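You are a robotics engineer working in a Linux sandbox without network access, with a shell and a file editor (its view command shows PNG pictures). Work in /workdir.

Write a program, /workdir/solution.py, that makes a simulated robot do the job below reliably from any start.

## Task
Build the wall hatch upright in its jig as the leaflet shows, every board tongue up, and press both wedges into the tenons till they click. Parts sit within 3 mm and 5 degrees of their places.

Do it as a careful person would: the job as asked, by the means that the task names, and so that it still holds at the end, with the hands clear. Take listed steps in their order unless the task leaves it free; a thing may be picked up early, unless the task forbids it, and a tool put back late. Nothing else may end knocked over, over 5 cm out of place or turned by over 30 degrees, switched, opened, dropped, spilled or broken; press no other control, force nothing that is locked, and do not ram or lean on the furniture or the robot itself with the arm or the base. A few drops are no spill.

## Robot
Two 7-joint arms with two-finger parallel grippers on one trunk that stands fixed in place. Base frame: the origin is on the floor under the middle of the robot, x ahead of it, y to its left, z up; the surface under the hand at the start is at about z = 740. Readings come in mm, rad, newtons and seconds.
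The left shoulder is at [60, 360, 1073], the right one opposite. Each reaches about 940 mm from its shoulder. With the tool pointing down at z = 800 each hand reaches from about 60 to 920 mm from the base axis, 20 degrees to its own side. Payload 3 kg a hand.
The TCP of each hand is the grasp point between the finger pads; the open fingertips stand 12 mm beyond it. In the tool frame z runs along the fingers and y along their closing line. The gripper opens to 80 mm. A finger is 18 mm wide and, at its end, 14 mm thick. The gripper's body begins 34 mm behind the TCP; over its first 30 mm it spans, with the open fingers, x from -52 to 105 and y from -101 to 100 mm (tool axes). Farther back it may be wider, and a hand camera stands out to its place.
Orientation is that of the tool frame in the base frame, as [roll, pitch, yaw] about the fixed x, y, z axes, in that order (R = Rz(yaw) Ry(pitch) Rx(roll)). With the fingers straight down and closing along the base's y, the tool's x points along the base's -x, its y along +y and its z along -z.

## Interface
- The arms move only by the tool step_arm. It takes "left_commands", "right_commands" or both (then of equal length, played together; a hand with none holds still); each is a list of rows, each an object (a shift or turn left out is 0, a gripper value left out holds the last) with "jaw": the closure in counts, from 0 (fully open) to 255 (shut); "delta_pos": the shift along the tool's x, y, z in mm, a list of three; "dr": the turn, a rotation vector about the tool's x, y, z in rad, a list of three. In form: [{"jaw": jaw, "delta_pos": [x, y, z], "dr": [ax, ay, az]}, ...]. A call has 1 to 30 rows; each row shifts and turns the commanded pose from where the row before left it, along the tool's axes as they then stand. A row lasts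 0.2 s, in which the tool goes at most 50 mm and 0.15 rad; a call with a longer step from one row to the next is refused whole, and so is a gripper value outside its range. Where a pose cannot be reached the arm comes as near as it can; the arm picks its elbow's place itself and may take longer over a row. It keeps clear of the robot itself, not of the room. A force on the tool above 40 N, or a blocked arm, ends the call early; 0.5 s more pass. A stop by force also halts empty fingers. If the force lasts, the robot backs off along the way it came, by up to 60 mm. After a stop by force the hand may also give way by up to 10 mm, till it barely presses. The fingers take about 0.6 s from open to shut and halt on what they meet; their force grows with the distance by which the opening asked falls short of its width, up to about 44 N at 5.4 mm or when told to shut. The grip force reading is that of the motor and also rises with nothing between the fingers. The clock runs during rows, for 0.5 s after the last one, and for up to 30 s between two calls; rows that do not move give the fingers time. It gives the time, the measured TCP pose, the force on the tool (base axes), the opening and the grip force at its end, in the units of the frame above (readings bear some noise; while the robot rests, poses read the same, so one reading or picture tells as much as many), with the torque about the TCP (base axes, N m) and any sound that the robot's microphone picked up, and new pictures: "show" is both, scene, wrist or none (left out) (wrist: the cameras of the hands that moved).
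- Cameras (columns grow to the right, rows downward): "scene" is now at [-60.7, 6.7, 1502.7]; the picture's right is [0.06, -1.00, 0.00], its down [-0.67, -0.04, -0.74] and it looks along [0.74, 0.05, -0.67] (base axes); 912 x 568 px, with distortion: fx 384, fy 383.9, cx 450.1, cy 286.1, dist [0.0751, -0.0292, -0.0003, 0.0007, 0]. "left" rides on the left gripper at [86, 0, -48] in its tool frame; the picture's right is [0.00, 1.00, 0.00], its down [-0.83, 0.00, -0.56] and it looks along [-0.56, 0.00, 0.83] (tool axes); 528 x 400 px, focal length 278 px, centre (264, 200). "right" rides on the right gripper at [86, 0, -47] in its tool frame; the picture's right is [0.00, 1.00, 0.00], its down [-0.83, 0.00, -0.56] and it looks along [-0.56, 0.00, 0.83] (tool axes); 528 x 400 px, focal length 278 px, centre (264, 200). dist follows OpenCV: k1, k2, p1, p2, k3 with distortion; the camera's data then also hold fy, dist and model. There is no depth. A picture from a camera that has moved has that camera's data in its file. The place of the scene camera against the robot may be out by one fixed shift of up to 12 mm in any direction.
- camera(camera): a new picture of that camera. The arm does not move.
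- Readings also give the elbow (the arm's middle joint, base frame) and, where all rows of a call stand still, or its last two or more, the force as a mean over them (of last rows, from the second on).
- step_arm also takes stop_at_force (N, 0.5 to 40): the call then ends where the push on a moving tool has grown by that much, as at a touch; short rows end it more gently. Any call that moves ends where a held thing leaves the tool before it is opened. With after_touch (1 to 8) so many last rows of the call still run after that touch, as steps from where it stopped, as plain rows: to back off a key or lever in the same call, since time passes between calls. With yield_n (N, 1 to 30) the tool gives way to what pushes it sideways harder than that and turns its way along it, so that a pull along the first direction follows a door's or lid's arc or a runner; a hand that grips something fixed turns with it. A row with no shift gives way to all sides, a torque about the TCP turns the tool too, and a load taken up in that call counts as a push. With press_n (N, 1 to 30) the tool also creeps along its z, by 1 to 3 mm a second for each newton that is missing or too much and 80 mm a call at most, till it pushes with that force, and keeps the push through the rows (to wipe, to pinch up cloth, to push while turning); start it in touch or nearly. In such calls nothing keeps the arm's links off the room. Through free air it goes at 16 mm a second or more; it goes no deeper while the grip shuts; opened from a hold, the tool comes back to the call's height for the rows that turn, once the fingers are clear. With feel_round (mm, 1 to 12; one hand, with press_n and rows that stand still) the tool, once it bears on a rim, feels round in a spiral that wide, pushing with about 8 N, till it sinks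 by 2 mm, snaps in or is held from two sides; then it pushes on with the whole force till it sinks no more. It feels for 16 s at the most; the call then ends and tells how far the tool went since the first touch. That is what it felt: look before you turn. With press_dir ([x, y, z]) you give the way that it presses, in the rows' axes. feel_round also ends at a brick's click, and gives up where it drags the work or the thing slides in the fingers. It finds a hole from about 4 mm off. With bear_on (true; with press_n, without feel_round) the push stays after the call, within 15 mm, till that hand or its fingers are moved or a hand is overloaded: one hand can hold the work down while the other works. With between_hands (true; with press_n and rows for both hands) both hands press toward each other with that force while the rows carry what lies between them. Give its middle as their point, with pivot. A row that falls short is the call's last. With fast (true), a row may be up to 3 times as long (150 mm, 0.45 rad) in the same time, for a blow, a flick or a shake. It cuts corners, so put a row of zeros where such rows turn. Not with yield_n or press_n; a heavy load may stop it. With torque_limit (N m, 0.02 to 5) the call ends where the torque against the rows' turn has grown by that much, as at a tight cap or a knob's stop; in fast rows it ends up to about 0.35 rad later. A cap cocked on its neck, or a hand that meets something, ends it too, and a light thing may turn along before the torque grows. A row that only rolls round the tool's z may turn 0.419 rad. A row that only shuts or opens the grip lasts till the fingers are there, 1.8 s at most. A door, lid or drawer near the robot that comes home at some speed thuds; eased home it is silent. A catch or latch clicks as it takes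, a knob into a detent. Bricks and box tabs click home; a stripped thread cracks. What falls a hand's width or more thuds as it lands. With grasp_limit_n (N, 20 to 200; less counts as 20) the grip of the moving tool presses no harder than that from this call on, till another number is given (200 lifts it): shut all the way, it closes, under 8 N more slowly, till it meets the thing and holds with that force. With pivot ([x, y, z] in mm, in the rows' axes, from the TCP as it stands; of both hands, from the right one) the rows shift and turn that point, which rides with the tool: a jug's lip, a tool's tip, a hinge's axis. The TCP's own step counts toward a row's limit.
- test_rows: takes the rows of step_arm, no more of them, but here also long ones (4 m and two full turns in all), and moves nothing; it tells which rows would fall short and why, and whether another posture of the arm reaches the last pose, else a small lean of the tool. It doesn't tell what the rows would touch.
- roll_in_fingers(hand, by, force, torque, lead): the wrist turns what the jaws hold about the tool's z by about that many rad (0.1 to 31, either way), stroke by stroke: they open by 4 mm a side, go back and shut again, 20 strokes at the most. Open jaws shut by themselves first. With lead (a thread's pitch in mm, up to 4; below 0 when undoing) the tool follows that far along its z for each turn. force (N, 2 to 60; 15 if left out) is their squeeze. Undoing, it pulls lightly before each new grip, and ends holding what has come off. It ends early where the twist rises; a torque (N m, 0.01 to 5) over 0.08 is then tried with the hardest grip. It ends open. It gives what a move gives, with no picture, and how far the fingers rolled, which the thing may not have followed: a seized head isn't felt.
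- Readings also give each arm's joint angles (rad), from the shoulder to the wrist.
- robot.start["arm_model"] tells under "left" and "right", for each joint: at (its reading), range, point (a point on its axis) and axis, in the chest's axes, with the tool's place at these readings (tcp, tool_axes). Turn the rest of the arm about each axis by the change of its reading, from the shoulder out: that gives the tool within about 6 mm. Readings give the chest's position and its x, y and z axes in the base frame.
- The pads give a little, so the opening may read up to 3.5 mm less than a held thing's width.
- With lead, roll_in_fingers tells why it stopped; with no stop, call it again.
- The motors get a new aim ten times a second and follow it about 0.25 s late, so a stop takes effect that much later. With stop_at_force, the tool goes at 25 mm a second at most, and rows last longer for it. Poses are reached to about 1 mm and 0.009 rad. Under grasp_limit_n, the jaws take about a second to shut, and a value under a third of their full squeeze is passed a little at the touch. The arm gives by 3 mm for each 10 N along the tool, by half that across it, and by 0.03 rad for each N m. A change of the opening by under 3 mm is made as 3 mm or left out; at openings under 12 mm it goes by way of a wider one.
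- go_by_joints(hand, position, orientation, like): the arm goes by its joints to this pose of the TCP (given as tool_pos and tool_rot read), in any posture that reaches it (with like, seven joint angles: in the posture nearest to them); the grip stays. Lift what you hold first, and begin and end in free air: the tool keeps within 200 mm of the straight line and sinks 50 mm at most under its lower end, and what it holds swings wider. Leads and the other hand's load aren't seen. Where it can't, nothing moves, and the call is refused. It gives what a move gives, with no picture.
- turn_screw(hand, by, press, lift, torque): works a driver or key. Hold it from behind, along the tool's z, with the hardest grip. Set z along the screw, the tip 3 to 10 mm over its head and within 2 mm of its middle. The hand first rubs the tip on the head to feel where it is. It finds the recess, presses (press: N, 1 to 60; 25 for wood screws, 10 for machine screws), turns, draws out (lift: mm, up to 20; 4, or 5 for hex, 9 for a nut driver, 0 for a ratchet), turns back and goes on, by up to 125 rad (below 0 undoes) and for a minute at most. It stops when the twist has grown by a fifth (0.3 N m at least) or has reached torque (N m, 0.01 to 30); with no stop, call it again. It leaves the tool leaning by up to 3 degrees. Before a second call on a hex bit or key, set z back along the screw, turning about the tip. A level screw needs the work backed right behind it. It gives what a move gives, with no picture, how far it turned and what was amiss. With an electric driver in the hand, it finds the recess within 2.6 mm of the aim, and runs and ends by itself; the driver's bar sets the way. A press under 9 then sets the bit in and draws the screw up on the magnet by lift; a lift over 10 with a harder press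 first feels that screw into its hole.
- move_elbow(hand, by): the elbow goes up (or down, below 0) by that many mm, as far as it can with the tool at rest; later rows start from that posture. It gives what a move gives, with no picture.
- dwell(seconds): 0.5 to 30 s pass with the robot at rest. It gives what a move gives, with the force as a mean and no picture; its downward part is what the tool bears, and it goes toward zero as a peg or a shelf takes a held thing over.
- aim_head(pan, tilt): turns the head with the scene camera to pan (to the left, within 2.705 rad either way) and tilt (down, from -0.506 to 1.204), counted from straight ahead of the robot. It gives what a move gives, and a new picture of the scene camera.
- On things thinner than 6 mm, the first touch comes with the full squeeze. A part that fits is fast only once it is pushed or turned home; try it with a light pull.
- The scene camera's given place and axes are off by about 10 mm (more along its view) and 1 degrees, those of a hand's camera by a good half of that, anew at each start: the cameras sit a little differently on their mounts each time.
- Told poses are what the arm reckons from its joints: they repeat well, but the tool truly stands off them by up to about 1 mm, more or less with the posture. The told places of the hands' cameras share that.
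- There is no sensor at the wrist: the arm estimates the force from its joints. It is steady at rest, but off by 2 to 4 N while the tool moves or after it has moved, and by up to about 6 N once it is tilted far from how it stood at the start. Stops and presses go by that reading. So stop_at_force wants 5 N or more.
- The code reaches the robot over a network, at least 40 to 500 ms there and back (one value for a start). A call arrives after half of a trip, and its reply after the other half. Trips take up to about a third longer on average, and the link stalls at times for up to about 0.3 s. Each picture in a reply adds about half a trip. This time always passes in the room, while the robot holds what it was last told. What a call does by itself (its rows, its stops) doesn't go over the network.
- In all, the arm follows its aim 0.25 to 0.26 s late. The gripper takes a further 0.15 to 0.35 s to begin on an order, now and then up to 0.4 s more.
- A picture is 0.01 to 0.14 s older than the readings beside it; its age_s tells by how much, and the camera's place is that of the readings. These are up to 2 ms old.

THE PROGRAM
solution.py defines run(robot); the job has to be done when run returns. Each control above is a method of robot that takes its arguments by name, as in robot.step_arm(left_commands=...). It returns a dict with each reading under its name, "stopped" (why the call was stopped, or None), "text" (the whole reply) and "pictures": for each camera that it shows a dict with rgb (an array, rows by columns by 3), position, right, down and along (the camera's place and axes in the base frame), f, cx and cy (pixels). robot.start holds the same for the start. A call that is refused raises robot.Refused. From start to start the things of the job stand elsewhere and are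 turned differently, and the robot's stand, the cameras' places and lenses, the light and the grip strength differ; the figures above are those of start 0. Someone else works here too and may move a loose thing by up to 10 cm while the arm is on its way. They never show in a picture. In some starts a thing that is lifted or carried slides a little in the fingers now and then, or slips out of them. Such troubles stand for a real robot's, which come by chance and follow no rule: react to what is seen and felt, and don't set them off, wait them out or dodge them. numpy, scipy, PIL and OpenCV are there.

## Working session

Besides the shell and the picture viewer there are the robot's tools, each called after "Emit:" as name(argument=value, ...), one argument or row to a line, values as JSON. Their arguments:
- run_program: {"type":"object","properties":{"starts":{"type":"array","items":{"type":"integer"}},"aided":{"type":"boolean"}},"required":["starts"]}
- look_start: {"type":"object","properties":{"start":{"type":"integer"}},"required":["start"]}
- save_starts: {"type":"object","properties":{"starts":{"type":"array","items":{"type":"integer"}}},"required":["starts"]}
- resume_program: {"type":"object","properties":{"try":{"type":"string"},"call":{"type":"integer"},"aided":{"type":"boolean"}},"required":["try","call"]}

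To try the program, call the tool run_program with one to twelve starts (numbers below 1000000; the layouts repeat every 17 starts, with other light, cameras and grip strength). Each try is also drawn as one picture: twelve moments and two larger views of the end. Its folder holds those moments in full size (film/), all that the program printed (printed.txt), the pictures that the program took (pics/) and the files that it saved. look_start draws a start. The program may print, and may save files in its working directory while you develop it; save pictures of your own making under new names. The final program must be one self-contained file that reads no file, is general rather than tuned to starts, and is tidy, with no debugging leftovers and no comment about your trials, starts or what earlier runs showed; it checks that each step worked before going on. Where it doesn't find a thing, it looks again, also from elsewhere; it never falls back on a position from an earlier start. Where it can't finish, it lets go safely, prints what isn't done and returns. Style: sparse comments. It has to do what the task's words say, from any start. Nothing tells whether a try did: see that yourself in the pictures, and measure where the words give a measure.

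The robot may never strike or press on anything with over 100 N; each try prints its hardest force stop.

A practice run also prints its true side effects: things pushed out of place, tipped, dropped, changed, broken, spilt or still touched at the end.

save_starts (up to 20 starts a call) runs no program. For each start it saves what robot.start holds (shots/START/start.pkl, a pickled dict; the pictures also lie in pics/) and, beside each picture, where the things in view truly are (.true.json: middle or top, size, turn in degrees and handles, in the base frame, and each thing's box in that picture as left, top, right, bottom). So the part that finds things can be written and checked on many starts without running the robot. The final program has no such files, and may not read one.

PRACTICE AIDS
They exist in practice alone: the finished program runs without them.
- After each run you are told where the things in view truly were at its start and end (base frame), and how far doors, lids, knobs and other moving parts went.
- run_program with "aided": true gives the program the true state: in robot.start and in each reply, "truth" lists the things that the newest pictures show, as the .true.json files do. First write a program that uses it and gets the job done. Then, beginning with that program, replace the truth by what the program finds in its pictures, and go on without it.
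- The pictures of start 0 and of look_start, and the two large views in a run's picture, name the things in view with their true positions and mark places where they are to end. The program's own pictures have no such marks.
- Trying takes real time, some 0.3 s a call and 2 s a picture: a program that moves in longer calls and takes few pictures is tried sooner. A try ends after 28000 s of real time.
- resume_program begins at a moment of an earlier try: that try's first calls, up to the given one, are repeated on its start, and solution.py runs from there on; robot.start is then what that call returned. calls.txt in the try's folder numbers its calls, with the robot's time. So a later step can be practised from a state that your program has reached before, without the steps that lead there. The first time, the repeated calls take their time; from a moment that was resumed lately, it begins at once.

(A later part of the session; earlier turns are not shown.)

View /workdir/runs/006_start0/film.png

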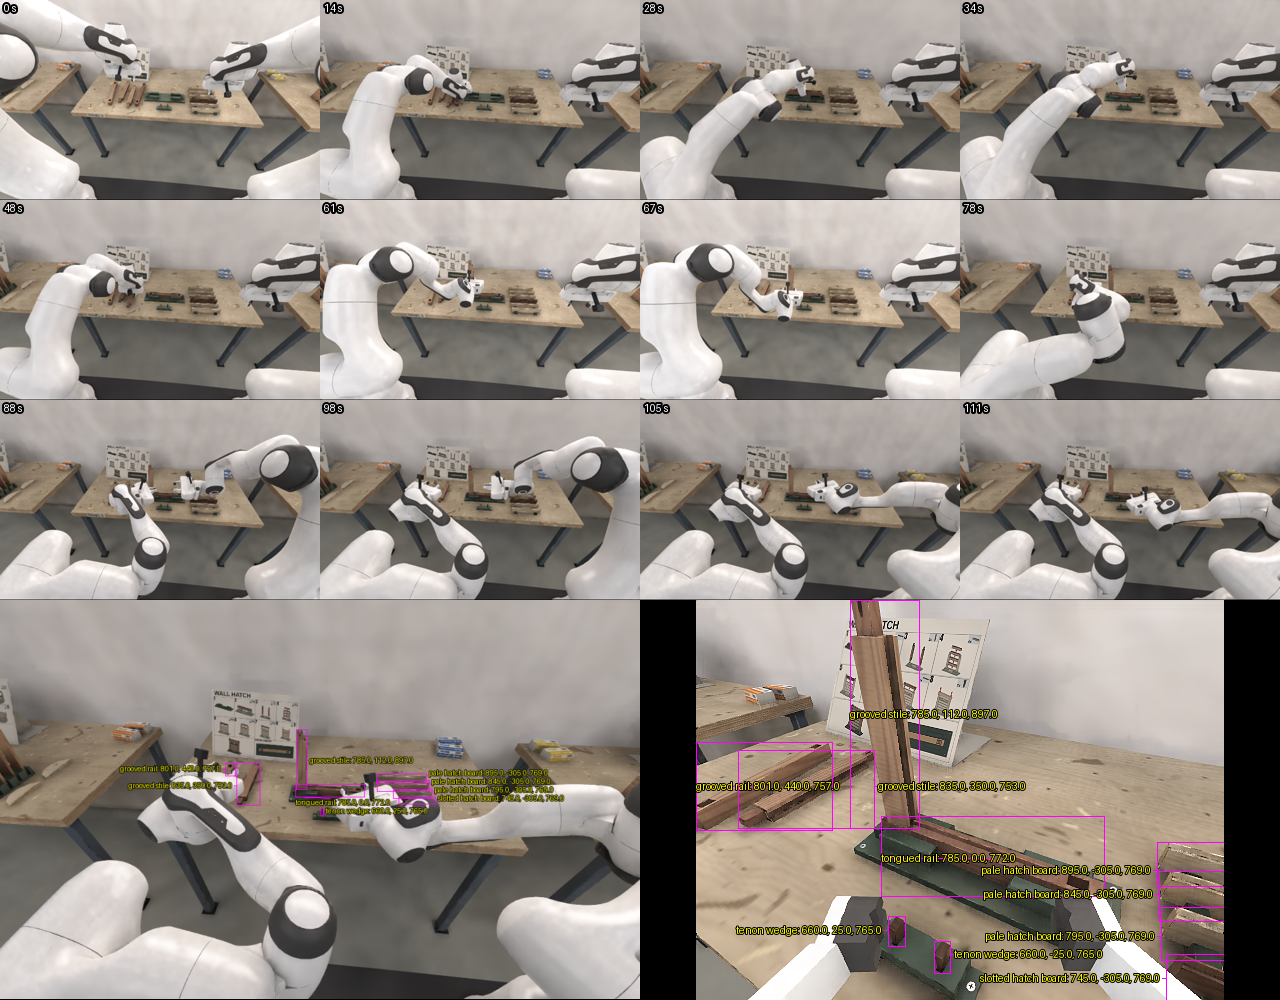

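```bash
cd /workdir && ls -la && cat lib1.py && cat exp4.py && cat kin.py
```

```text
total 132
drwxr-xr-x  7 agent agent  4096 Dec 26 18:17 .
drwxr-xr-x 22 root  root   4096 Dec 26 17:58 ..
-rw-r--r--  1 agent agent   503 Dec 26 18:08 K0.pkl
-rw-r--r--  1 agent agent  1526 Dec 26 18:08 ana.py
-rw-r--r--  1 agent agent  3168 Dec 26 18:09 ba.pkl
-rw-r--r--  1 agent agent  1099 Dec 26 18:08 ba1.py
-rw-r--r--  1 agent agent  2454 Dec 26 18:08 ba2.py
-rw-r--r--  1 agent agent  2593 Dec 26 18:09 ba3.py
-rw-r--r--  1 agent agent  1156 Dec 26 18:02 exp1.py
-rw-r--r--  1 agent agent  2490 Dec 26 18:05 exp2.py
-rw-r--r--  1 agent agent  1449 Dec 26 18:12 exp3.py
-rw-r--r--  1 agent agent  2736 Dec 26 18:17 exp4.py
-rw-r--r--  1 agent agent  1896 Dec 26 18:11 kin.py
-rw-r--r--  1 agent agent  2121 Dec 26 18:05 lib0.py
-rw-r--r--  1 agent agent  3203 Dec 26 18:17 lib1.py
-rw-r--r--  1 agent agent  1289 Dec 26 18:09 meas.py
drwxr-xr-x  2 agent agent  4096 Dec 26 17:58 pics
drwxr-xr-x  7 agent agent  4096 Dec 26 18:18 runs
drwxr-xr-x 19 agent agent  4096 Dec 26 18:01 shots
-rw-r--r--  1 agent agent   610 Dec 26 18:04 show.py
-rw-r--r--  1 agent agent  5939 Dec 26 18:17 solution.py
drwxr-xr-x  3 agent agent  4096 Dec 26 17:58 start0
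-rw-r--r--  1 agent agent 33332 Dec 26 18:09 tracks.pkl
drwxr-xr-x  2 agent agent  4096 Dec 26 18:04 v
import numpy as np, cv2, pickle
from scipy.spatial.transform import Rotation as Rot
np.set_printoptions(precision=2, suppress=True, linewidth=200)
DOWN = np.diag([-1.0, 1.0, -1.0])
def rx(a): return Rot.from_euler('x', a, degrees=True).as_matrix()
def ry(a): return Rot.from_euler('y', a, degrees=True).as_matrix()
def rz(a): return Rot.from_euler('z', a, degrees=True).as_matrix()
CAM_P = np.array([86.0, 0, -48])
CAM_A = np.array([-0.5615, 0, 0.8274])
def view(target, dist, R):
    return np.array(target, float) - R @ (CAM_P + dist * CAM_A), R
def counts(mm): return int(round(255 * (1 - mm / 80)))

class Bot:
    def __init__(s, robot):
        s.r = robot
        s.last = robot.start
    def pose(s, h):
        return np.array(s.last[h + '_tool_pos'], float), Rot.from_euler('xyz', s.last[h + '_tool_rot']).as_matrix()
    def rows(s, way, v=40, w=0.13):
        out = []
        for (p0, R0), (p, R) in zip(way, way[1:]):
            p0, p = np.array(p0, float), np.array(p, float)
            rv = Rot.from_matrix(R0.T @ R).as_rotvec()
            n = int(max(1, np.ceil(np.linalg.norm(p - p0) / v), np.ceil(np.linalg.norm(rv) / w)))
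            for i in range(n):
                Ri = R0 @ Rot.from_rotvec(rv * i / n).as_matrix()
                out.append({'delta_pos': (Ri.T @ (p - p0) / n).tolist(), 'dr': (rv / n).tolist()})
        return out
    def tell(s, h, p, R):
        q, Q = s.pose(h); l = s.last
        print(h[0], q, 'err', q - p, Rot.from_matrix(Q @ R.T).as_rotvec(degrees=True), 'F', l[h + '_wrist_force'], 'T', l[h + '_torque'], 'w', l[h + '_width'], 'J', np.array(l[h + '_joint angles']), l['stopped'] or '', {k: v for k, v in l.items() if k not in s.r.start and k != 'truth' and 'allow' not in k} or '')
    def go(s, h, p, R=None, v=40, w=0.13, jaw=None, via=(), **kw):
        R = s.pose(h)[1] if R is None else R
        rows = s.rows([s.pose(h), *via, (p, R)], v, w)
        if jaw is not None: rows[0]['jaw'] = counts(jaw)
        for i in range(0, len(rows), 30):
            s.last = s.r.step_arm(**{h + '_commands': rows[i:i + 30]}, **kw)
            if s.last['stopped']: break
        s.tell(h, p, R)
        return s.last
    def by(s, h, d, **kw):
        return s.go(h, s.pose(h)[0] + d, **kw)
    def grip(s, h, mm, **kw):
        s.last = s.r.step_arm(**{h + '_commands': [{'jaw': counts(mm)}]}, **kw)
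        print(h[0], 'grip', s.last[h + '_width'], s.last[h + '_finger_force'], s.last[h + '_wrist_force'])
    def snap(s, cam, name):
        r = dict(s.last); r.update(s.r.camera(camera=cam))
        pickle.dump(r, open(name + '.pkl', 'wb'))
        return r
    def truth(s, *keys):
        for t in s.r.camera(camera='scene').get('truth', []):
            if any(k in t['name'] for k in keys): print('   truth', t)

def frame(p=(0, 0, 0), R=np.eye(3)):
    T = np.eye(4); T[:3, :3] = R; T[:3, 3] = p
    return T
def pr(T): return T[:3, 3].copy(), T[:3, :3].copy()
def up(T, d): return frame([0, 0, d]) @ T
LYING = np.array([[0, 0, 1.], [0, -1, 0], [1, 0, 0]])
JIG = frame([785, 0, 750])
def stile_grip(z, side=1, p=0, gx=2.5):
    return frame([side * gx, 0, z], rz(0 if side > 0 else 180) @ ry(p) @ np.array([[0, 0, -1.], [0, 1, 0], [1, 0, 0]]))
def run(robot):
    b = Bot(robot)
    th = {}
    for t in robot.start['truth']: th.setdefault(t['name'], []).append(t)
    b.go('right', [450, -450, 1030], DOWN)
    t = th['tongued rail'][0]
    T = frame([*t['centre'][:2], 757], rz(t['yaw'] + 90))
    G = frame([0, 0, 7], rx(-20) @ rz(90) @ DOWN)
    b.go('left', [650, 250, 950], rz(-180) @ DOWN, via=[([620, 250, 1000], rz(-90) @ DOWN)])
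    b.go('left', *pr(up(T @ G, 50)), jaw=40)
    b.go('left', *pr(T @ G), v=20, stop_at_force=10)
    b.grip('left', 0)
    b.by('left', [0, 0, 60], v=20)
    way = [pr(frame([700, 170, 830], rz(a)) @ G) for a in (90, 180, 270, 360)]
    S = JIG @ frame([0, 0, 17]) @ G
    b.go('left', *pr(up(S, 50)), via=way)
    b.go('left', *pr(up(S, 32)))
    b.go('left', *pr(up(S, 32)))
    b.by('left', [0, 0, -35], stop_at_force=10)
    b.grip('left', 45)
    b.by('left', [0, 0, 70])
    b.truth('tongued')
    G0 = frame([0, 0, 7], rx(-20) @ rz(90) @ DOWN)
    b.go('left', [700, 250, 900], rz(-180) @ DOWN, via=[([700, 200, 900], rz(0) @ DOWN), ([700, 200, 900], rz(-90) @ DOWN)])
    for i, t in enumerate(sorted(th['grooved stile'], key=lambda t: t['centre'][1])):
        T = frame(t['centre'], rz(t['yaw'] + 90) @ LYING) @ frame([0, 0, -110.5])
        G = stile_grip(110 if i == 0 else 95)
        b.go('left', *pr(up(T @ G, 50)), jaw=42)
        b.go('left', *pr(T @ G), v=20, stop_at_force=10)
        b.grip('left', 0)
        b.by('left', [0, 0, 60], v=20)
        b.go('left', [720, 300, 960])
        b.go('left', *pr(frame([720, 260, 850], rz(180)) @ G))
        h = 'left'
        if i == 1:
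            H = frame([630, 0, 850], rz(90))
            b.go('left', *pr(H @ G), via=[pr(frame([650, 200, 850], rz(160)) @ G)])
            G = stile_grip(130, -1, gx=1)
            b.go('right', *pr(H @ G @ frame([0, 0, -60])), via=[([550, -300, 1000], rz(-90) @ DOWN)], jaw=50)
            b.snap('right', 'h0')
            b.snap('scene', 's0')
            b.go('right', *pr(H @ G), v=20, stop_at_force=10)
            b.grip('right', 0)
            b.grip('left', 60)
            b.by('left', [0, 120, 0])
            b.go('left', *pr(frame([600, 330, 880], rz(160)) @ stile_grip(110)))
            h = 'right'
            b.go(h, *pr(frame([680, -112, 850], rz(0)) @ G))
        S = JIG @ frame([0, 112 if i == 0 else -112, 34], rz(180 if i == 0 else 0)) @ G
        b.go(h, *pr(up(S, 55)))
        b.go(h, *pr(up(S, 36)))
        b.go(h, *pr(up(S, 36)))
        b.truth('stile')
        b.by(h, [0, 0, -39], stop_at_force=10)
        b.grip(h, 60)
        b.by(h, [-80, 0, 0])
        b.truth('stile', 'tongued')
        if i == 0:
            b.go('left', [680, 300, 950])
            b.go('left', [700, 330, 920], rz(-180) @ DOWN)
import numpy as np,pickle
from scipy.spatial.transform import Rotation as Rot
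np.set_printoptions(precision=2,suppress=True,linewidth=160)
DOWN = np.diag([-1.0, 1.0, -1.0])
def rx(a): return Rot.from_euler('x', a, degrees=True).as_matrix()
def ry(a): return Rot.from_euler('y', a, degrees=True).as_matrix()
def rz(a): return Rot.from_euler('z', a, degrees=True).as_matrix()
st=pickle.load(open('shots/0/start.pkl','rb'))
def rod(a,t):
    K=np.array([[0,-a[2],a[1]],[a[2],0,-a[0]],[-a[1],a[0],0]])
    return np.eye(3)+np.sin(t)*K+(1-np.cos(t))*K@K
class Arm:
    def __init__(s,h):
        m=st['arm_model'][h]; s.h=h
        s.at=np.array(m['at']); s.lo,s.hi=np.array(m['range']).T
        s.pt=np.array(m['point'])+st['chest position']; s.ax=np.array(m['axis']); s.ax/=np.linalg.norm(s.ax,axis=1)[:,None]
        s.tcp=np.array(m['tcp'])+st['chest position']; s.R=Rot.from_matrix(np.array(m['tool_axes']).T).as_matrix()
    def fk(s,q):
        R=np.eye(3); t=np.zeros(3); P=[];A=[]
        for i in range(7):
            P.append(R@s.pt[i]+t); A.append(R@s.ax[i])
            Q=rod(s.ax[i],q[i]-s.at[i]); t=t+R@(s.pt[i]-Q@s.pt[i]); R=R@Q
        return R@s.tcp+t,R@s.R,np.array(P),np.array(A)
    def ik(s,p,R,q,n=150):
        q=np.array(q,float)
        for _ in range(n):
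            t,T,P,A=s.fk(q)
            e=np.r_[p-t,300*Rot.from_matrix(R@T.T).as_rotvec()]
            if np.linalg.norm(e)<.05: break
            J=np.vstack([np.cross(A,t-P).T,300*A.T])
            free=np.ones(7,bool)
            for _ in range(3):
                Jf=J*free
                d=Jf.T@np.linalg.solve(Jf@Jf.T+20*np.eye(6),e)
                bad=((q+d>s.hi)&(q>=s.hi-1e-6))|((q+d<s.lo)&(q<=s.lo+1e-6))
                if not (bad&free).any(): break
                free&=~bad
            q=np.clip(q+d*min(1,.2/abs(d).max()),s.lo,s.hi)
        return q,np.linalg.norm(e)
L,Rr=Arm('left'),Arm('right')
```

View /workdir/start0/pics/000_scene.png

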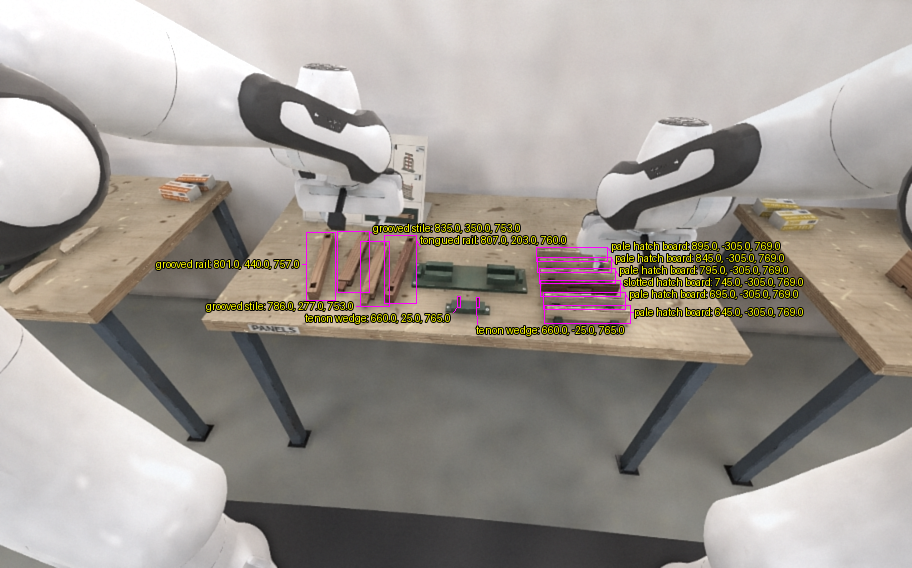

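```bash
cd /workdir && ls v runs runs/* | head -150; cat runs/006_start0/printed.txt | cut -c1-260; cat ana.py meas.py show.py
```

```text
runs:
002_start1
003_start0
004_start0
005_start0
006_start0

runs/002_start1:
pics

runs/003_start0:
calls.txt
film
film.png
jig0.pkl
jig1.pkl
leaf0.pkl
leaf1.pkl
leaf2.pkl
parts0.pkl
parts1.pkl
parts2.pkl
parts3.pkl
pics
printed.txt
rack0.pkl
rack1.pkl
scene.pkl
solution.py
wedge0.pkl

runs/004_start0:
calls.txt
film
film.png
l00.pkl
l01.pkl
l02.pkl
l03.pkl
l04.pkl
l05.pkl
l06.pkl
l07.pkl
l08.pkl
l09.pkl
l10.pkl
l11.pkl
l12.pkl
l13.pkl
l14.pkl
l15.pkl
l16.pkl
l17.pkl
l18.pkl
pics
printed.txt
r19.pkl
r20.pkl
r21.pkl
r22.pkl
r23.pkl
r24.pkl
r25.pkl
r26.pkl
r27.pkl
r28.pkl
solution.py

runs/005_start0:
a0.pkl
a1.pkl
a2.pkl
a3.pkl
calls.txt
film
film.png
pics
printed.txt
s0.pkl
s1.pkl
s2.pkl
s3.pkl
solution.py

runs/006_start0:
calls.txt
film
film.png
h0.pkl
pics
printed.txt
s0.pkl
solution.py

v:
a.png
all_scene.png
b.png
leaf.png
r [ 450.2 -449.2 1029.3] err [ 0.2  0.8 -0.7] [ 0.09 -0.17  0.09] F [0.0, 0.0, 0.9] T [0.08, 0.06, -0.04] w 80.0 J [-0.06 -0.41 -0.16  2.6  -0.08  0.94 -0.17]  
l [649.5 250.5 951.8] err [-0.5  0.5  1.8] [0.21 0.   0.11] F [-0.8, 0.6, -0.3] T [-0.09, -0.02, 0.26] w 80.0 J [-0.07  0.3   0.26  2.   -0.11  0.85 -2.88]  
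l [806.7 201.9 813.6] err [-0.3 -1.1 -0.4] [0.02 0.   0.02] F [1.0, -0.2, -0.7] T [0.0, -0.11, 0.09] w 40.1 J [ 0.08  0.88  0.14  1.54 -0.35  0.4  -2.78]  
l [807.8 203.  764.6] err [0.8 0.  0.6] [-0.1  -0.1  -0.02] F [0.4, 0.2, 0.9] T [-0.12, 0.02, 0.08] w 40.1 J [ 0.11  0.99  0.1   1.48 -0.33  0.34 -2.78]  
l grip 25.6 43.6 [0.0, 0.3, 1.0]
l [807.8 203.4 824.7] err [0.1 0.1 0.2] [ 0.   -0.   -0.11] F [0.8, 1.1, -0.8] T [-0.16, 0.1, 0.04] w 25.6 J [ 0.08  0.86  0.14  1.54 -0.33  0.41 -2.79]  
l [784.7   0.1 823.6] err [-0.3  0.1 -0.4] [-0.11  0.09 -0.21] F [-1.0, 0.4, -1.2] T [0.02, -0.17, 0.18] w 25.6 J [ 0.67  1.2  -0.52  0.93  0.93  1.08  1.6 ]  
l [785.9   0.2 807.6] err [0.9 0.2 1.6] [-0.23 -0.09  0.31] F [0.7, 0.9, -0.1] T [0.01, -0.03, 0.21] w 25.6 J [ 0.65  1.24 -0.5   0.9   0.93  1.06  1.61]  
l [784.4  -0.2 804.8] err [-0.6 -0.2 -1.2] [-0.11 -0.02  0.28] F [-2.0, 1.1, -0.1] T [0.1, -0.38, 0.24] w 25.6 J [ 0.66  1.24 -0.5   0.91  0.93  1.06  1.6 ]  
l [784.6  -2.  784.9] err [ 0.2 -1.8 15.1] [ 0.8  -0.17 -0.4 ] F [0.9, -2.1, -0.3] T [-0.21, -0.37, 0.36] w 25.6 J [ 0.65  1.28 -0.49  0.87  0.92  1.04  1.61] stopped in row 1 (left hand): the force on the tool changed by as much as was asked; the commanded po
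l grip 44.6 0.0 [-0.9, 0.7, 0.7]
l [784.6  -0.3 854.9] err [-0.6 -0.5 -0.4] [ 0.   -0.   -0.11] F [-1.4, 0.7, -0.1] T [-0.1, -0.1, 0.04] w 44.6 J [ 0.66  1.14 -0.5   0.95  0.88  1.11  1.62]  
   truth {'name': 'tongued rail', 'centre': [785.0, 0.0, 772.0], 'size': [280.0, 26.0, 40.0], 'yaw': -90.0, 'tilt': 0, 'foot_top_z': [752.0, 791.0]}
l [698.1 249.1 900.2] err [-1.9 -0.9  0.2] [ 0.09 -0.4  -0.11] F [-0.2, 0.6, 1.5] T [-0.04, -0.08, 0.2] w 44.6 J [ 0.23  0.5  -0.06  1.83  0.04  0.81 -2.99]  
l [785.5 278.8 806.2] err [-0.    1.81  0.7 ] [0.09 0.12 0.2 ] F [-1.4, 1.2, 1.2] T [-0.17, -0.18, 0.24] w 41.6 J [ 0.14  0.91 -0.04  1.38  0.04  0.86 -3.03]  
l [785.4 277.1 754.4] err [-0.1   0.11 -1.1 ] [0.21 0.   0.2 ] F [-2.1, 0.6, 0.8] T [-0.2, -0.36, 0.3] w 41.6 J [ 0.16  1.01 -0.06  1.34  0.07  0.79 -3.04]  
l grip 33.6 43.6 [-3.0, 1.2, 2.4]
l [785.5 277.3 814.4] err [ 0.2  0.3 -0.1] [-0.    0.11 -0.  ] F [0.1, 0.6, -0.8] T [-0.02, -0.07, 0.15] w 33.6 J [ 0.15  0.89 -0.05  1.39  0.05  0.86 -3.03]  
l [719.2 300.4 960.3] err [-0.8  0.4  0.3] [ 0.   -0.11  0.  ] F [-1.1, 2.0, -0.3] T [-0.27, -0.26, 0.26] w 33.6 J [ 0.16  0.46 -0.08  1.73  0.04  0.96 -3.05]  
l [717.9 264.4 960.6] err [0.4 4.4 0.6] [-0.12 13.28  0.59] F [1.9, 0.0, -0.8] T [-0.07, -0.02, 0.2] w 33.6 J [-0.44  0.4   0.61  2.16 -2.86  0.75 -0.4 ]  {'left hand out of reach, approached as far as the arm can': 'row 12 (row 12: joint 5 at its end (1 is at
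l [782.8 112.1 949.1] err [0.3 0.1 0.1] [-0.33 -0.03  0.14] F [2.6, -1.2, -2.6] T [-0.07, -0.03, 0.32] w 33.6 J [-0.15  0.75  0.62  1.85 -2.8   1.09 -0.58]  
l [782.8 111.7 930.9] err [ 0.3 -0.3  0.9] [ 0.1  -0.04  0.09] F [3.2, -0.8, -1.5] T [-0.1, -0.02, 0.24] w 33.6 J [-0.13  0.78  0.6   1.84 -2.81  1.11 -0.58]  
l [782.1 111.9 930. ] err [-0.4 -0.1  0. ] [-0.01 -0.    0.09] F [1.4, -1.0, -1.9] T [-0.18, 0.01, 0.22] w 33.6 J [-0.13  0.78  0.6   1.84 -2.81  1.11 -0.58]  
   truth {'name': 'grooved stile', 'centre': [784.0, 112.0, 931.0], 'size': [34.0, 26.0, 281.0], 'yaw': -90.0, 'tilt': 0, 'foot_top_z': [790.0, 1072.0]}
   truth {'name': 'grooved stile', 'centre': [835.0, 350.0, 753.0], 'size': [34.0, 26.0, 281.0], 'yaw': -91.0, 'tilt': 90, 'foot_top_z': [740.0, 766.0]}
l [782.7 111.9 895.4] err [0.6 0.  4.4] [-0.08 -0.05 -0.07] F [0.1, -1.5, 7.7] T [-0.31, 0.16, 0.3] w 33.6 J [-0.07  0.84  0.52  1.81 -2.83  1.14 -0.53]  
l grip 59.7 0.0 [1.9, -1.0, -0.6]
l [702.6 112.5 890.4] err [-0.1  0.7 -5. ] [ 0.02 -0.05 -0.34] F [2.9, -2.2, 0.6] T [-0.02, 0.2, 0.3] w 59.7 J [-0.08  0.7   0.56  2.11 -2.79  1.3  -0.47]  
   truth {'name': 'tongued rail', 'centre': [785.0, 0.0, 772.0], 'size': [280.0, 26.0, 40.0], 'yaw': -90.0, 'tilt': 0, 'foot_top_z': [752.0, 791.0]}
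   truth {'name': 'grooved stile', 'centre': [785.0, 112.0, 897.0], 'size': [34.0, 26.0, 281.0], 'yaw': -90.0, 'tilt': 0, 'foot_top_z': [756.0, 1037.0]}
   truth {'name': 'grooved stile', 'centre': [835.0, 350.0, 753.0], 'size': [34.0, 26.0, 281.0], 'yaw': -91.0, 'tilt': 90, 'foot_top_z': [740.0, 766.0]}
l [679.9 300.6 949.9] err [-0.1  0.6 -0.1] [-0.08  0.12 -0.01] F [1.9, -1.4, -1.4] T [-0.05, -0.18, 0.29] w 59.7 J [ 1.23  0.65 -1.05  2.35 -2.86  1.01  0.42]  
l [681.  301.4 948.8] err [-19.  -28.6  28.8] [ -0.22 -86.52  -0.01] F [2.3, -0.2, -1.0] T [-0.17, -0.08, 0.09] w 59.7 J [ 1.51  1.19 -1.29  2.3  -2.86  0.79  0.98]  {'left hand out of reach, approached as far as the arm can': 'row 1 (row 1: joint 5 at its end
l [680.9 301.4 948.7] err [-138.6   -48.87  143.2 ] [ -0.97 -86.57   0.78] F [2.2, -0.3, -0.6] T [-0.18, -0.08, 0.07] w 41.6 J [ 1.51  1.19 -1.29  2.3  -2.86  0.79  0.98]  {'left hand out of reach, approached as far as the arm can': 'row 1 (row 1: joint 5 at i
l [680.9 301.4 948.7] err [-138.6   -48.87  193.2 ] [ -0.97 -86.57   0.78] F [2.3, -0.4, -0.6] T [-0.18, -0.08, 0.08] w 41.6 J [ 1.51  1.19 -1.29  2.3  -2.86  0.79  0.98]  {'left hand out of reach, approached as far as the arm can': 'row 1 (row 1: joint 5 at i
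l grip 0.0 30.2 [2.2, -0.3, -0.6]
l [680.9 301.5 950.5] err [  0.    0.1 -58.2] [0.02 0.   0.06] F [2.6, -2.1, -1.2] T [-0.18, -0.03, 0.28] w 0.0 J [ 1.5   1.17 -1.29  2.3  -2.86  0.79  0.96]  {'left hand out of reach, approached as far as the arm can': 'row 1 (row 1: joint 5 at its end (1 is 
l [688.2 300.8 952.1] err [-31.8   0.8  -7.9] [ 0.02 -0.52 -0.  ] F [2.2, 0.7, -1.6] T [-0.09, -0.16, -0.12] w 0.0 J [ 1.49  1.18 -1.29  2.28 -2.85  0.79  0.96]  {'left hand out of reach, approached as far as the arm can': 'row 1 (row 1: joint 5 at its end (1 
l [717.1 260.3 945.4] err [-0.4  0.3  0.4] [0.01 0.   0.42] F [1.6, -0.9, -1.1] T [-0.16, -0.06, 0.18] w 0.0 J [ 1.46  1.23 -1.26  2.13 -2.71  0.71  0.86]  
l [633.2  72.4 943.4] err [ 3.2 69.9 -1.6] [-1.15 -0.33 24.53] F [1.4, 0.0, 0.6] T [0.07, -0.15, 0.09] w 0.0 J [ 1.63  1.72 -1.32  2.28 -2.86  1.82  1.48]  {'left hand out of reach, approached as far as the arm can': 'row 10 (row 10: joint 2, 5 at its end (1 i
r [631.2 -61.7 981.2] err [ 1.2 -0.7  1.2] [-0.24 -0.22 -0.25] F [-0.1, 5.0, -1.2] T [-0.1, 0.11, 0.08] w 50.0 J [-0.15  0.55  0.36  1.97  1.59  1.32  0.63]  
r [629.2  -0.2 978.6] err [-0.8  0.8 -1.4] [-0.01 -0.   -0.01] F [-1.0, 4.9, -0.8] T [-0.25, 0.15, -0.15] w 50.0 J [-0.07  0.59  0.41  1.92  1.66  1.22  0.63]  
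r grip 0.0 30.3 [-1.0, 4.6, -0.8]
l grip 60.0 0.2 [2.6, 0.1, 0.0]
l [632.7 191.7 942.9] err [-0.6 -0.1 -0.4] [-0.45  0.01  0.11] F [2.5, 0.2, 0.7] T [0.06, -0.08, -0.05] w 60.0 J [ 1.4   1.72 -1.29  2.35 -2.85  2.13  1.49]  
l [598.7 331.3 990.8] err [1.05 0.44 0.8 ] [ 0.5   0.06 -0.19] F [2.8, 0.5, -1.7] T [-0.22, -0.08, 0.08] w 60.0 J [ 1.71  1.72 -1.32  2.68 -2.86  1.34  1.58]  
r [660.9 -70.1 978.9] err [-18.1  41.9  -1.1] [-0.12  0.18 34.  ] F [1.4, 3.4, -0.2] T [-0.15, 0.01, -0.15] w 0.0 J [-0.34  0.46  0.74  2.21  2.86  0.93 -0.14]  {'right hand out of reach, approached as far as the arm can': 'row 9 (row 9: joint 5 at its end (1 
r [678.7 -76.2 977.3] err [-105.3   35.8    8.3] [ 0.33 -0.08 29.37] F [1.2, 3.0, -0.9] T [-0.25, -0.06, -0.13] w 0.0 J [-0.88  1.26  1.32  2.11  2.85  0.74 -1.  ]  {'right hand out of reach, approached as far as the arm can': 'row 1 (row 1: joint 5 at its end
r [680.8 -77.2 976.2] err [-103.2   34.8   26.2] [ 0.27 -0.06 28.85] F [1.3, 3.0, -1.2] T [-0.05, -0.05, -0.1] w 0.0 J [-0.89  1.34  1.34  2.1   2.86  0.73 -1.09]  {'right hand out of reach, approached as far as the arm can': 'row 1 (row 1: joint 5 at its end 
r [682.7 -77.6 975.2] err [-101.3   34.4   25.2] [ 0.27 -0.06 28.4 ] F [1.2, 3.1, -1.0] T [-0.11, -0.09, -0.24] w 0.0 J [-0.89  1.32  1.33  2.1   2.86  0.74 -1.07]  {'right hand out of reach, approached as far as the arm can': 'row 1 (row 1: joint 5 at its end
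   truth {'name': 'grooved stile', 'centre': [785.0, 112.0, 897.0], 'size': [34.0, 26.0, 281.0], 'yaw': -90.0, 'tilt': 0, 'foot_top_z': [756.0, 1037.0]}
   truth {'name': 'grooved stile', 'centre': [835.0, 350.0, 753.0], 'size': [34.0, 26.0, 281.0], 'yaw': -91.0, 'tilt': 90, 'foot_top_z': [740.0, 766.0]}
r [683.7 -78.1 936.4] err [ 1.  -0.5  0.2] [-0.   -0.03 -0.  ] F [1.9, 2.6, -0.3] T [-0.23, 0.0, -0.18] w 0.0 J [-0.86  1.36  1.27  2.08  2.77  0.77 -1.03]  
r grip 59.5 0.1 [2.0, 2.7, -0.3]
r [603.  -78.2 936.7] err [-0.6 -0.1  0.1] [-0.    0.02 -0.11] F [0.8, 2.6, -0.3] T [-0.07, 0.14, -0.1] w 59.5 J [-0.98  1.36  1.27  2.35  2.79  0.92 -1.1 ]  
   truth {'name': 'tongued rail', 'centre': [785.0, 0.0, 772.0], 'size': [280.0, 26.0, 40.0], 'yaw': -90.0, 'tilt': 0, 'foot_top_z': [752.0, 791.0]}
   truth {'name': 'grooved stile', 'centre': [785.0, 112.0, 897.0], 'size': [34.0, 26.0, 281.0], 'yaw': -90.0, 'tilt': 0, 'foot_top_z': [756.0, 1037.0]}
   truth {'name': 'grooved stile', 'centre': [835.0, 350.0, 753.0], 'size': [34.0, 26.0, 281.0], 'yaw': -91.0, 'tilt': 90, 'foot_top_z': [740.0, 766.0]}
import pickle,numpy as np,cv2,glob
from scipy.spatial.transform import Rotation as Rot
from scipy.optimize import least_squares
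np.set_printoptions(precision=2,suppress=True,linewidth=160)
def load(path):
    r=pickle.load(open(path,'rb'))
    h=list(r['pictures'])[0]; p=r['pictures'][h]
    C=np.array([p['right'],p['down'],p['along']]).T
    U,_,V=np.linalg.svd(C); C=U@V
    d=dict(h=h,rgb=p['rgb'],C=C,c=np.array(p['position']),f=p['f'],cx=p['cx'],cy=p['cy'],r=r)
    if h+'_tool_pos' in r:
        d['t']=np.array(r[h+'_tool_pos']); d['T']=Rot.from_euler('xyz',r[h+'_tool_rot']).as_matrix()
    return d
def cam(d,k):
    return d['c']+d['C']@k[:3], d['C']@Rot.from_rotvec(k[3:6]).as_matrix(), d['f']*(1+k[6])
def proj(d,k,P):
    c,C,f=cam(d,k)
    q=(np.asarray(P)-c)@C
    xy=q[...,:2]/q[...,2:]
    if len(k)>7: xy=xy*(1+k[7]*(xy**2).sum(-1,keepdims=True))
    return xy*f+[d['cx']-.5,d['cy']-.5]
def screws(rgb):
    g=cv2.GaussianBlur(rgb.astype(np.float32).mean(2),(0,0),0.8)
    bg=cv2.medianBlur(g.astype(np.uint8),21).astype(np.float32)
    m=((g>bg*1.35+12)).astype(np.uint8)
    m=cv2.morphologyEx(m,cv2.MORPH_CLOSE,np.ones((3,3),np.uint8))
    out=[]
    for c in cv2.findContours(m,cv2.RETR_EXTERNAL,cv2.CHAIN_APPROX_NONE)[0]:
        h=cv2.convexHull(c); a=cv2.contourArea(h)
        if not 10<a<500: continue
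        M=cv2.moments(h); x,y=M['m10']/M['m00'],M['m01']/M['m00']
        per=cv2.arcLength(h,True)
        if 4*np.pi*a/per**2<0.7: continue
        out.append((x,y,a))
    return np.array(out)
from ana import *
from scipy.spatial import ConvexHull
from scipy.ndimage import map_coordinates
ds=[load(p) for p in sorted(glob.glob('runs/004_start0/[lr]*.pkl'))]
k,cs,Cs=pickle.load(open('ba.pkl','rb'))
for i,d in enumerate(ds):
    kk=k[int(d['h']=='right')]
    d['c'],d['C']=cs[i],Cs[i]; d['f']*=1+kk[6]; d['cx']+=kk[8]; d['cy']+=kk[9]
Z=np.zeros(7)
def ortho(i,o,ex,ey,w,h,s=6):
    d=ds[i] if isinstance(i,int) else i
    u,v=np.meshgrid(np.arange(w*s)/s-w/2,np.arange(h*s)/s-h/2)
    P=np.array(o)+u[...,None]*np.array(ex)+v[...,None]*np.array(ey)
    uv=proj(d,Z,P).astype(np.float32)
    im=cv2.remap(d['rgb'],uv[...,0],uv[...,1],cv2.INTER_CUBIC)
    im=np.clip((im/255.)**0.7*290,0,255).astype(np.uint8)
    for t in range(-(w//20)*10,w//2+1,5):
        x=int((t+w/2)*s); cv2.line(im,(x,0),(x,10 if t%10 else 18),(255,255,0),1)
        if t%10==0:
            cv2.putText(im,str(t),(x-10,30),0,.4,(255,255,0))
            for t2 in range(-(h//20)*10,h//2+1,10): cv2.circle(im,(x,int((t2+h/2)*s)),1,(0,255,255),-1)
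    for t in range(-(h//20)*10,h//2+1,5):
        y=int((t+h/2)*s); cv2.line(im,(0,y),(10 if t%10 else 18,y),(255,255,0),1)
        if t%10==0: cv2.putText(im,str(t),(20,y+4),0,.4,(255,255,0))
    return im
def save(n,im): cv2.imwrite(f'v/{n}.png',im[:,:,::-1])
import pickle,numpy as np,cv2,sys
def im(path,k=2):
    p=list(pickle.load(open(path,'rb'))['pictures'].values())[0]
    a=p['rgb']
    if a.shape[0]==400: a=a[::-1,::-1]
    return cv2.resize(a,None,fx=k,fy=k,interpolation=cv2.INTER_CUBIC)
if __name__=='__main__':
    d=sys.argv[1]; out=sys.argv[2]; names=sys.argv[3:]
    k=2 if len(names)<=2 else 1.5
    ims=[im(f'{d}/{n}.pkl',k) for n in names]
    if len(ims)<=2: o=np.vstack(ims)
    else:
        if len(ims)%2: ims.append(ims[0]*0)
        o=np.vstack([np.hstack(ims[i:i+2]) for i in range(0,len(ims),2)])
    cv2.imwrite(f'v/{out}.png',o[:,:,::-1])
```

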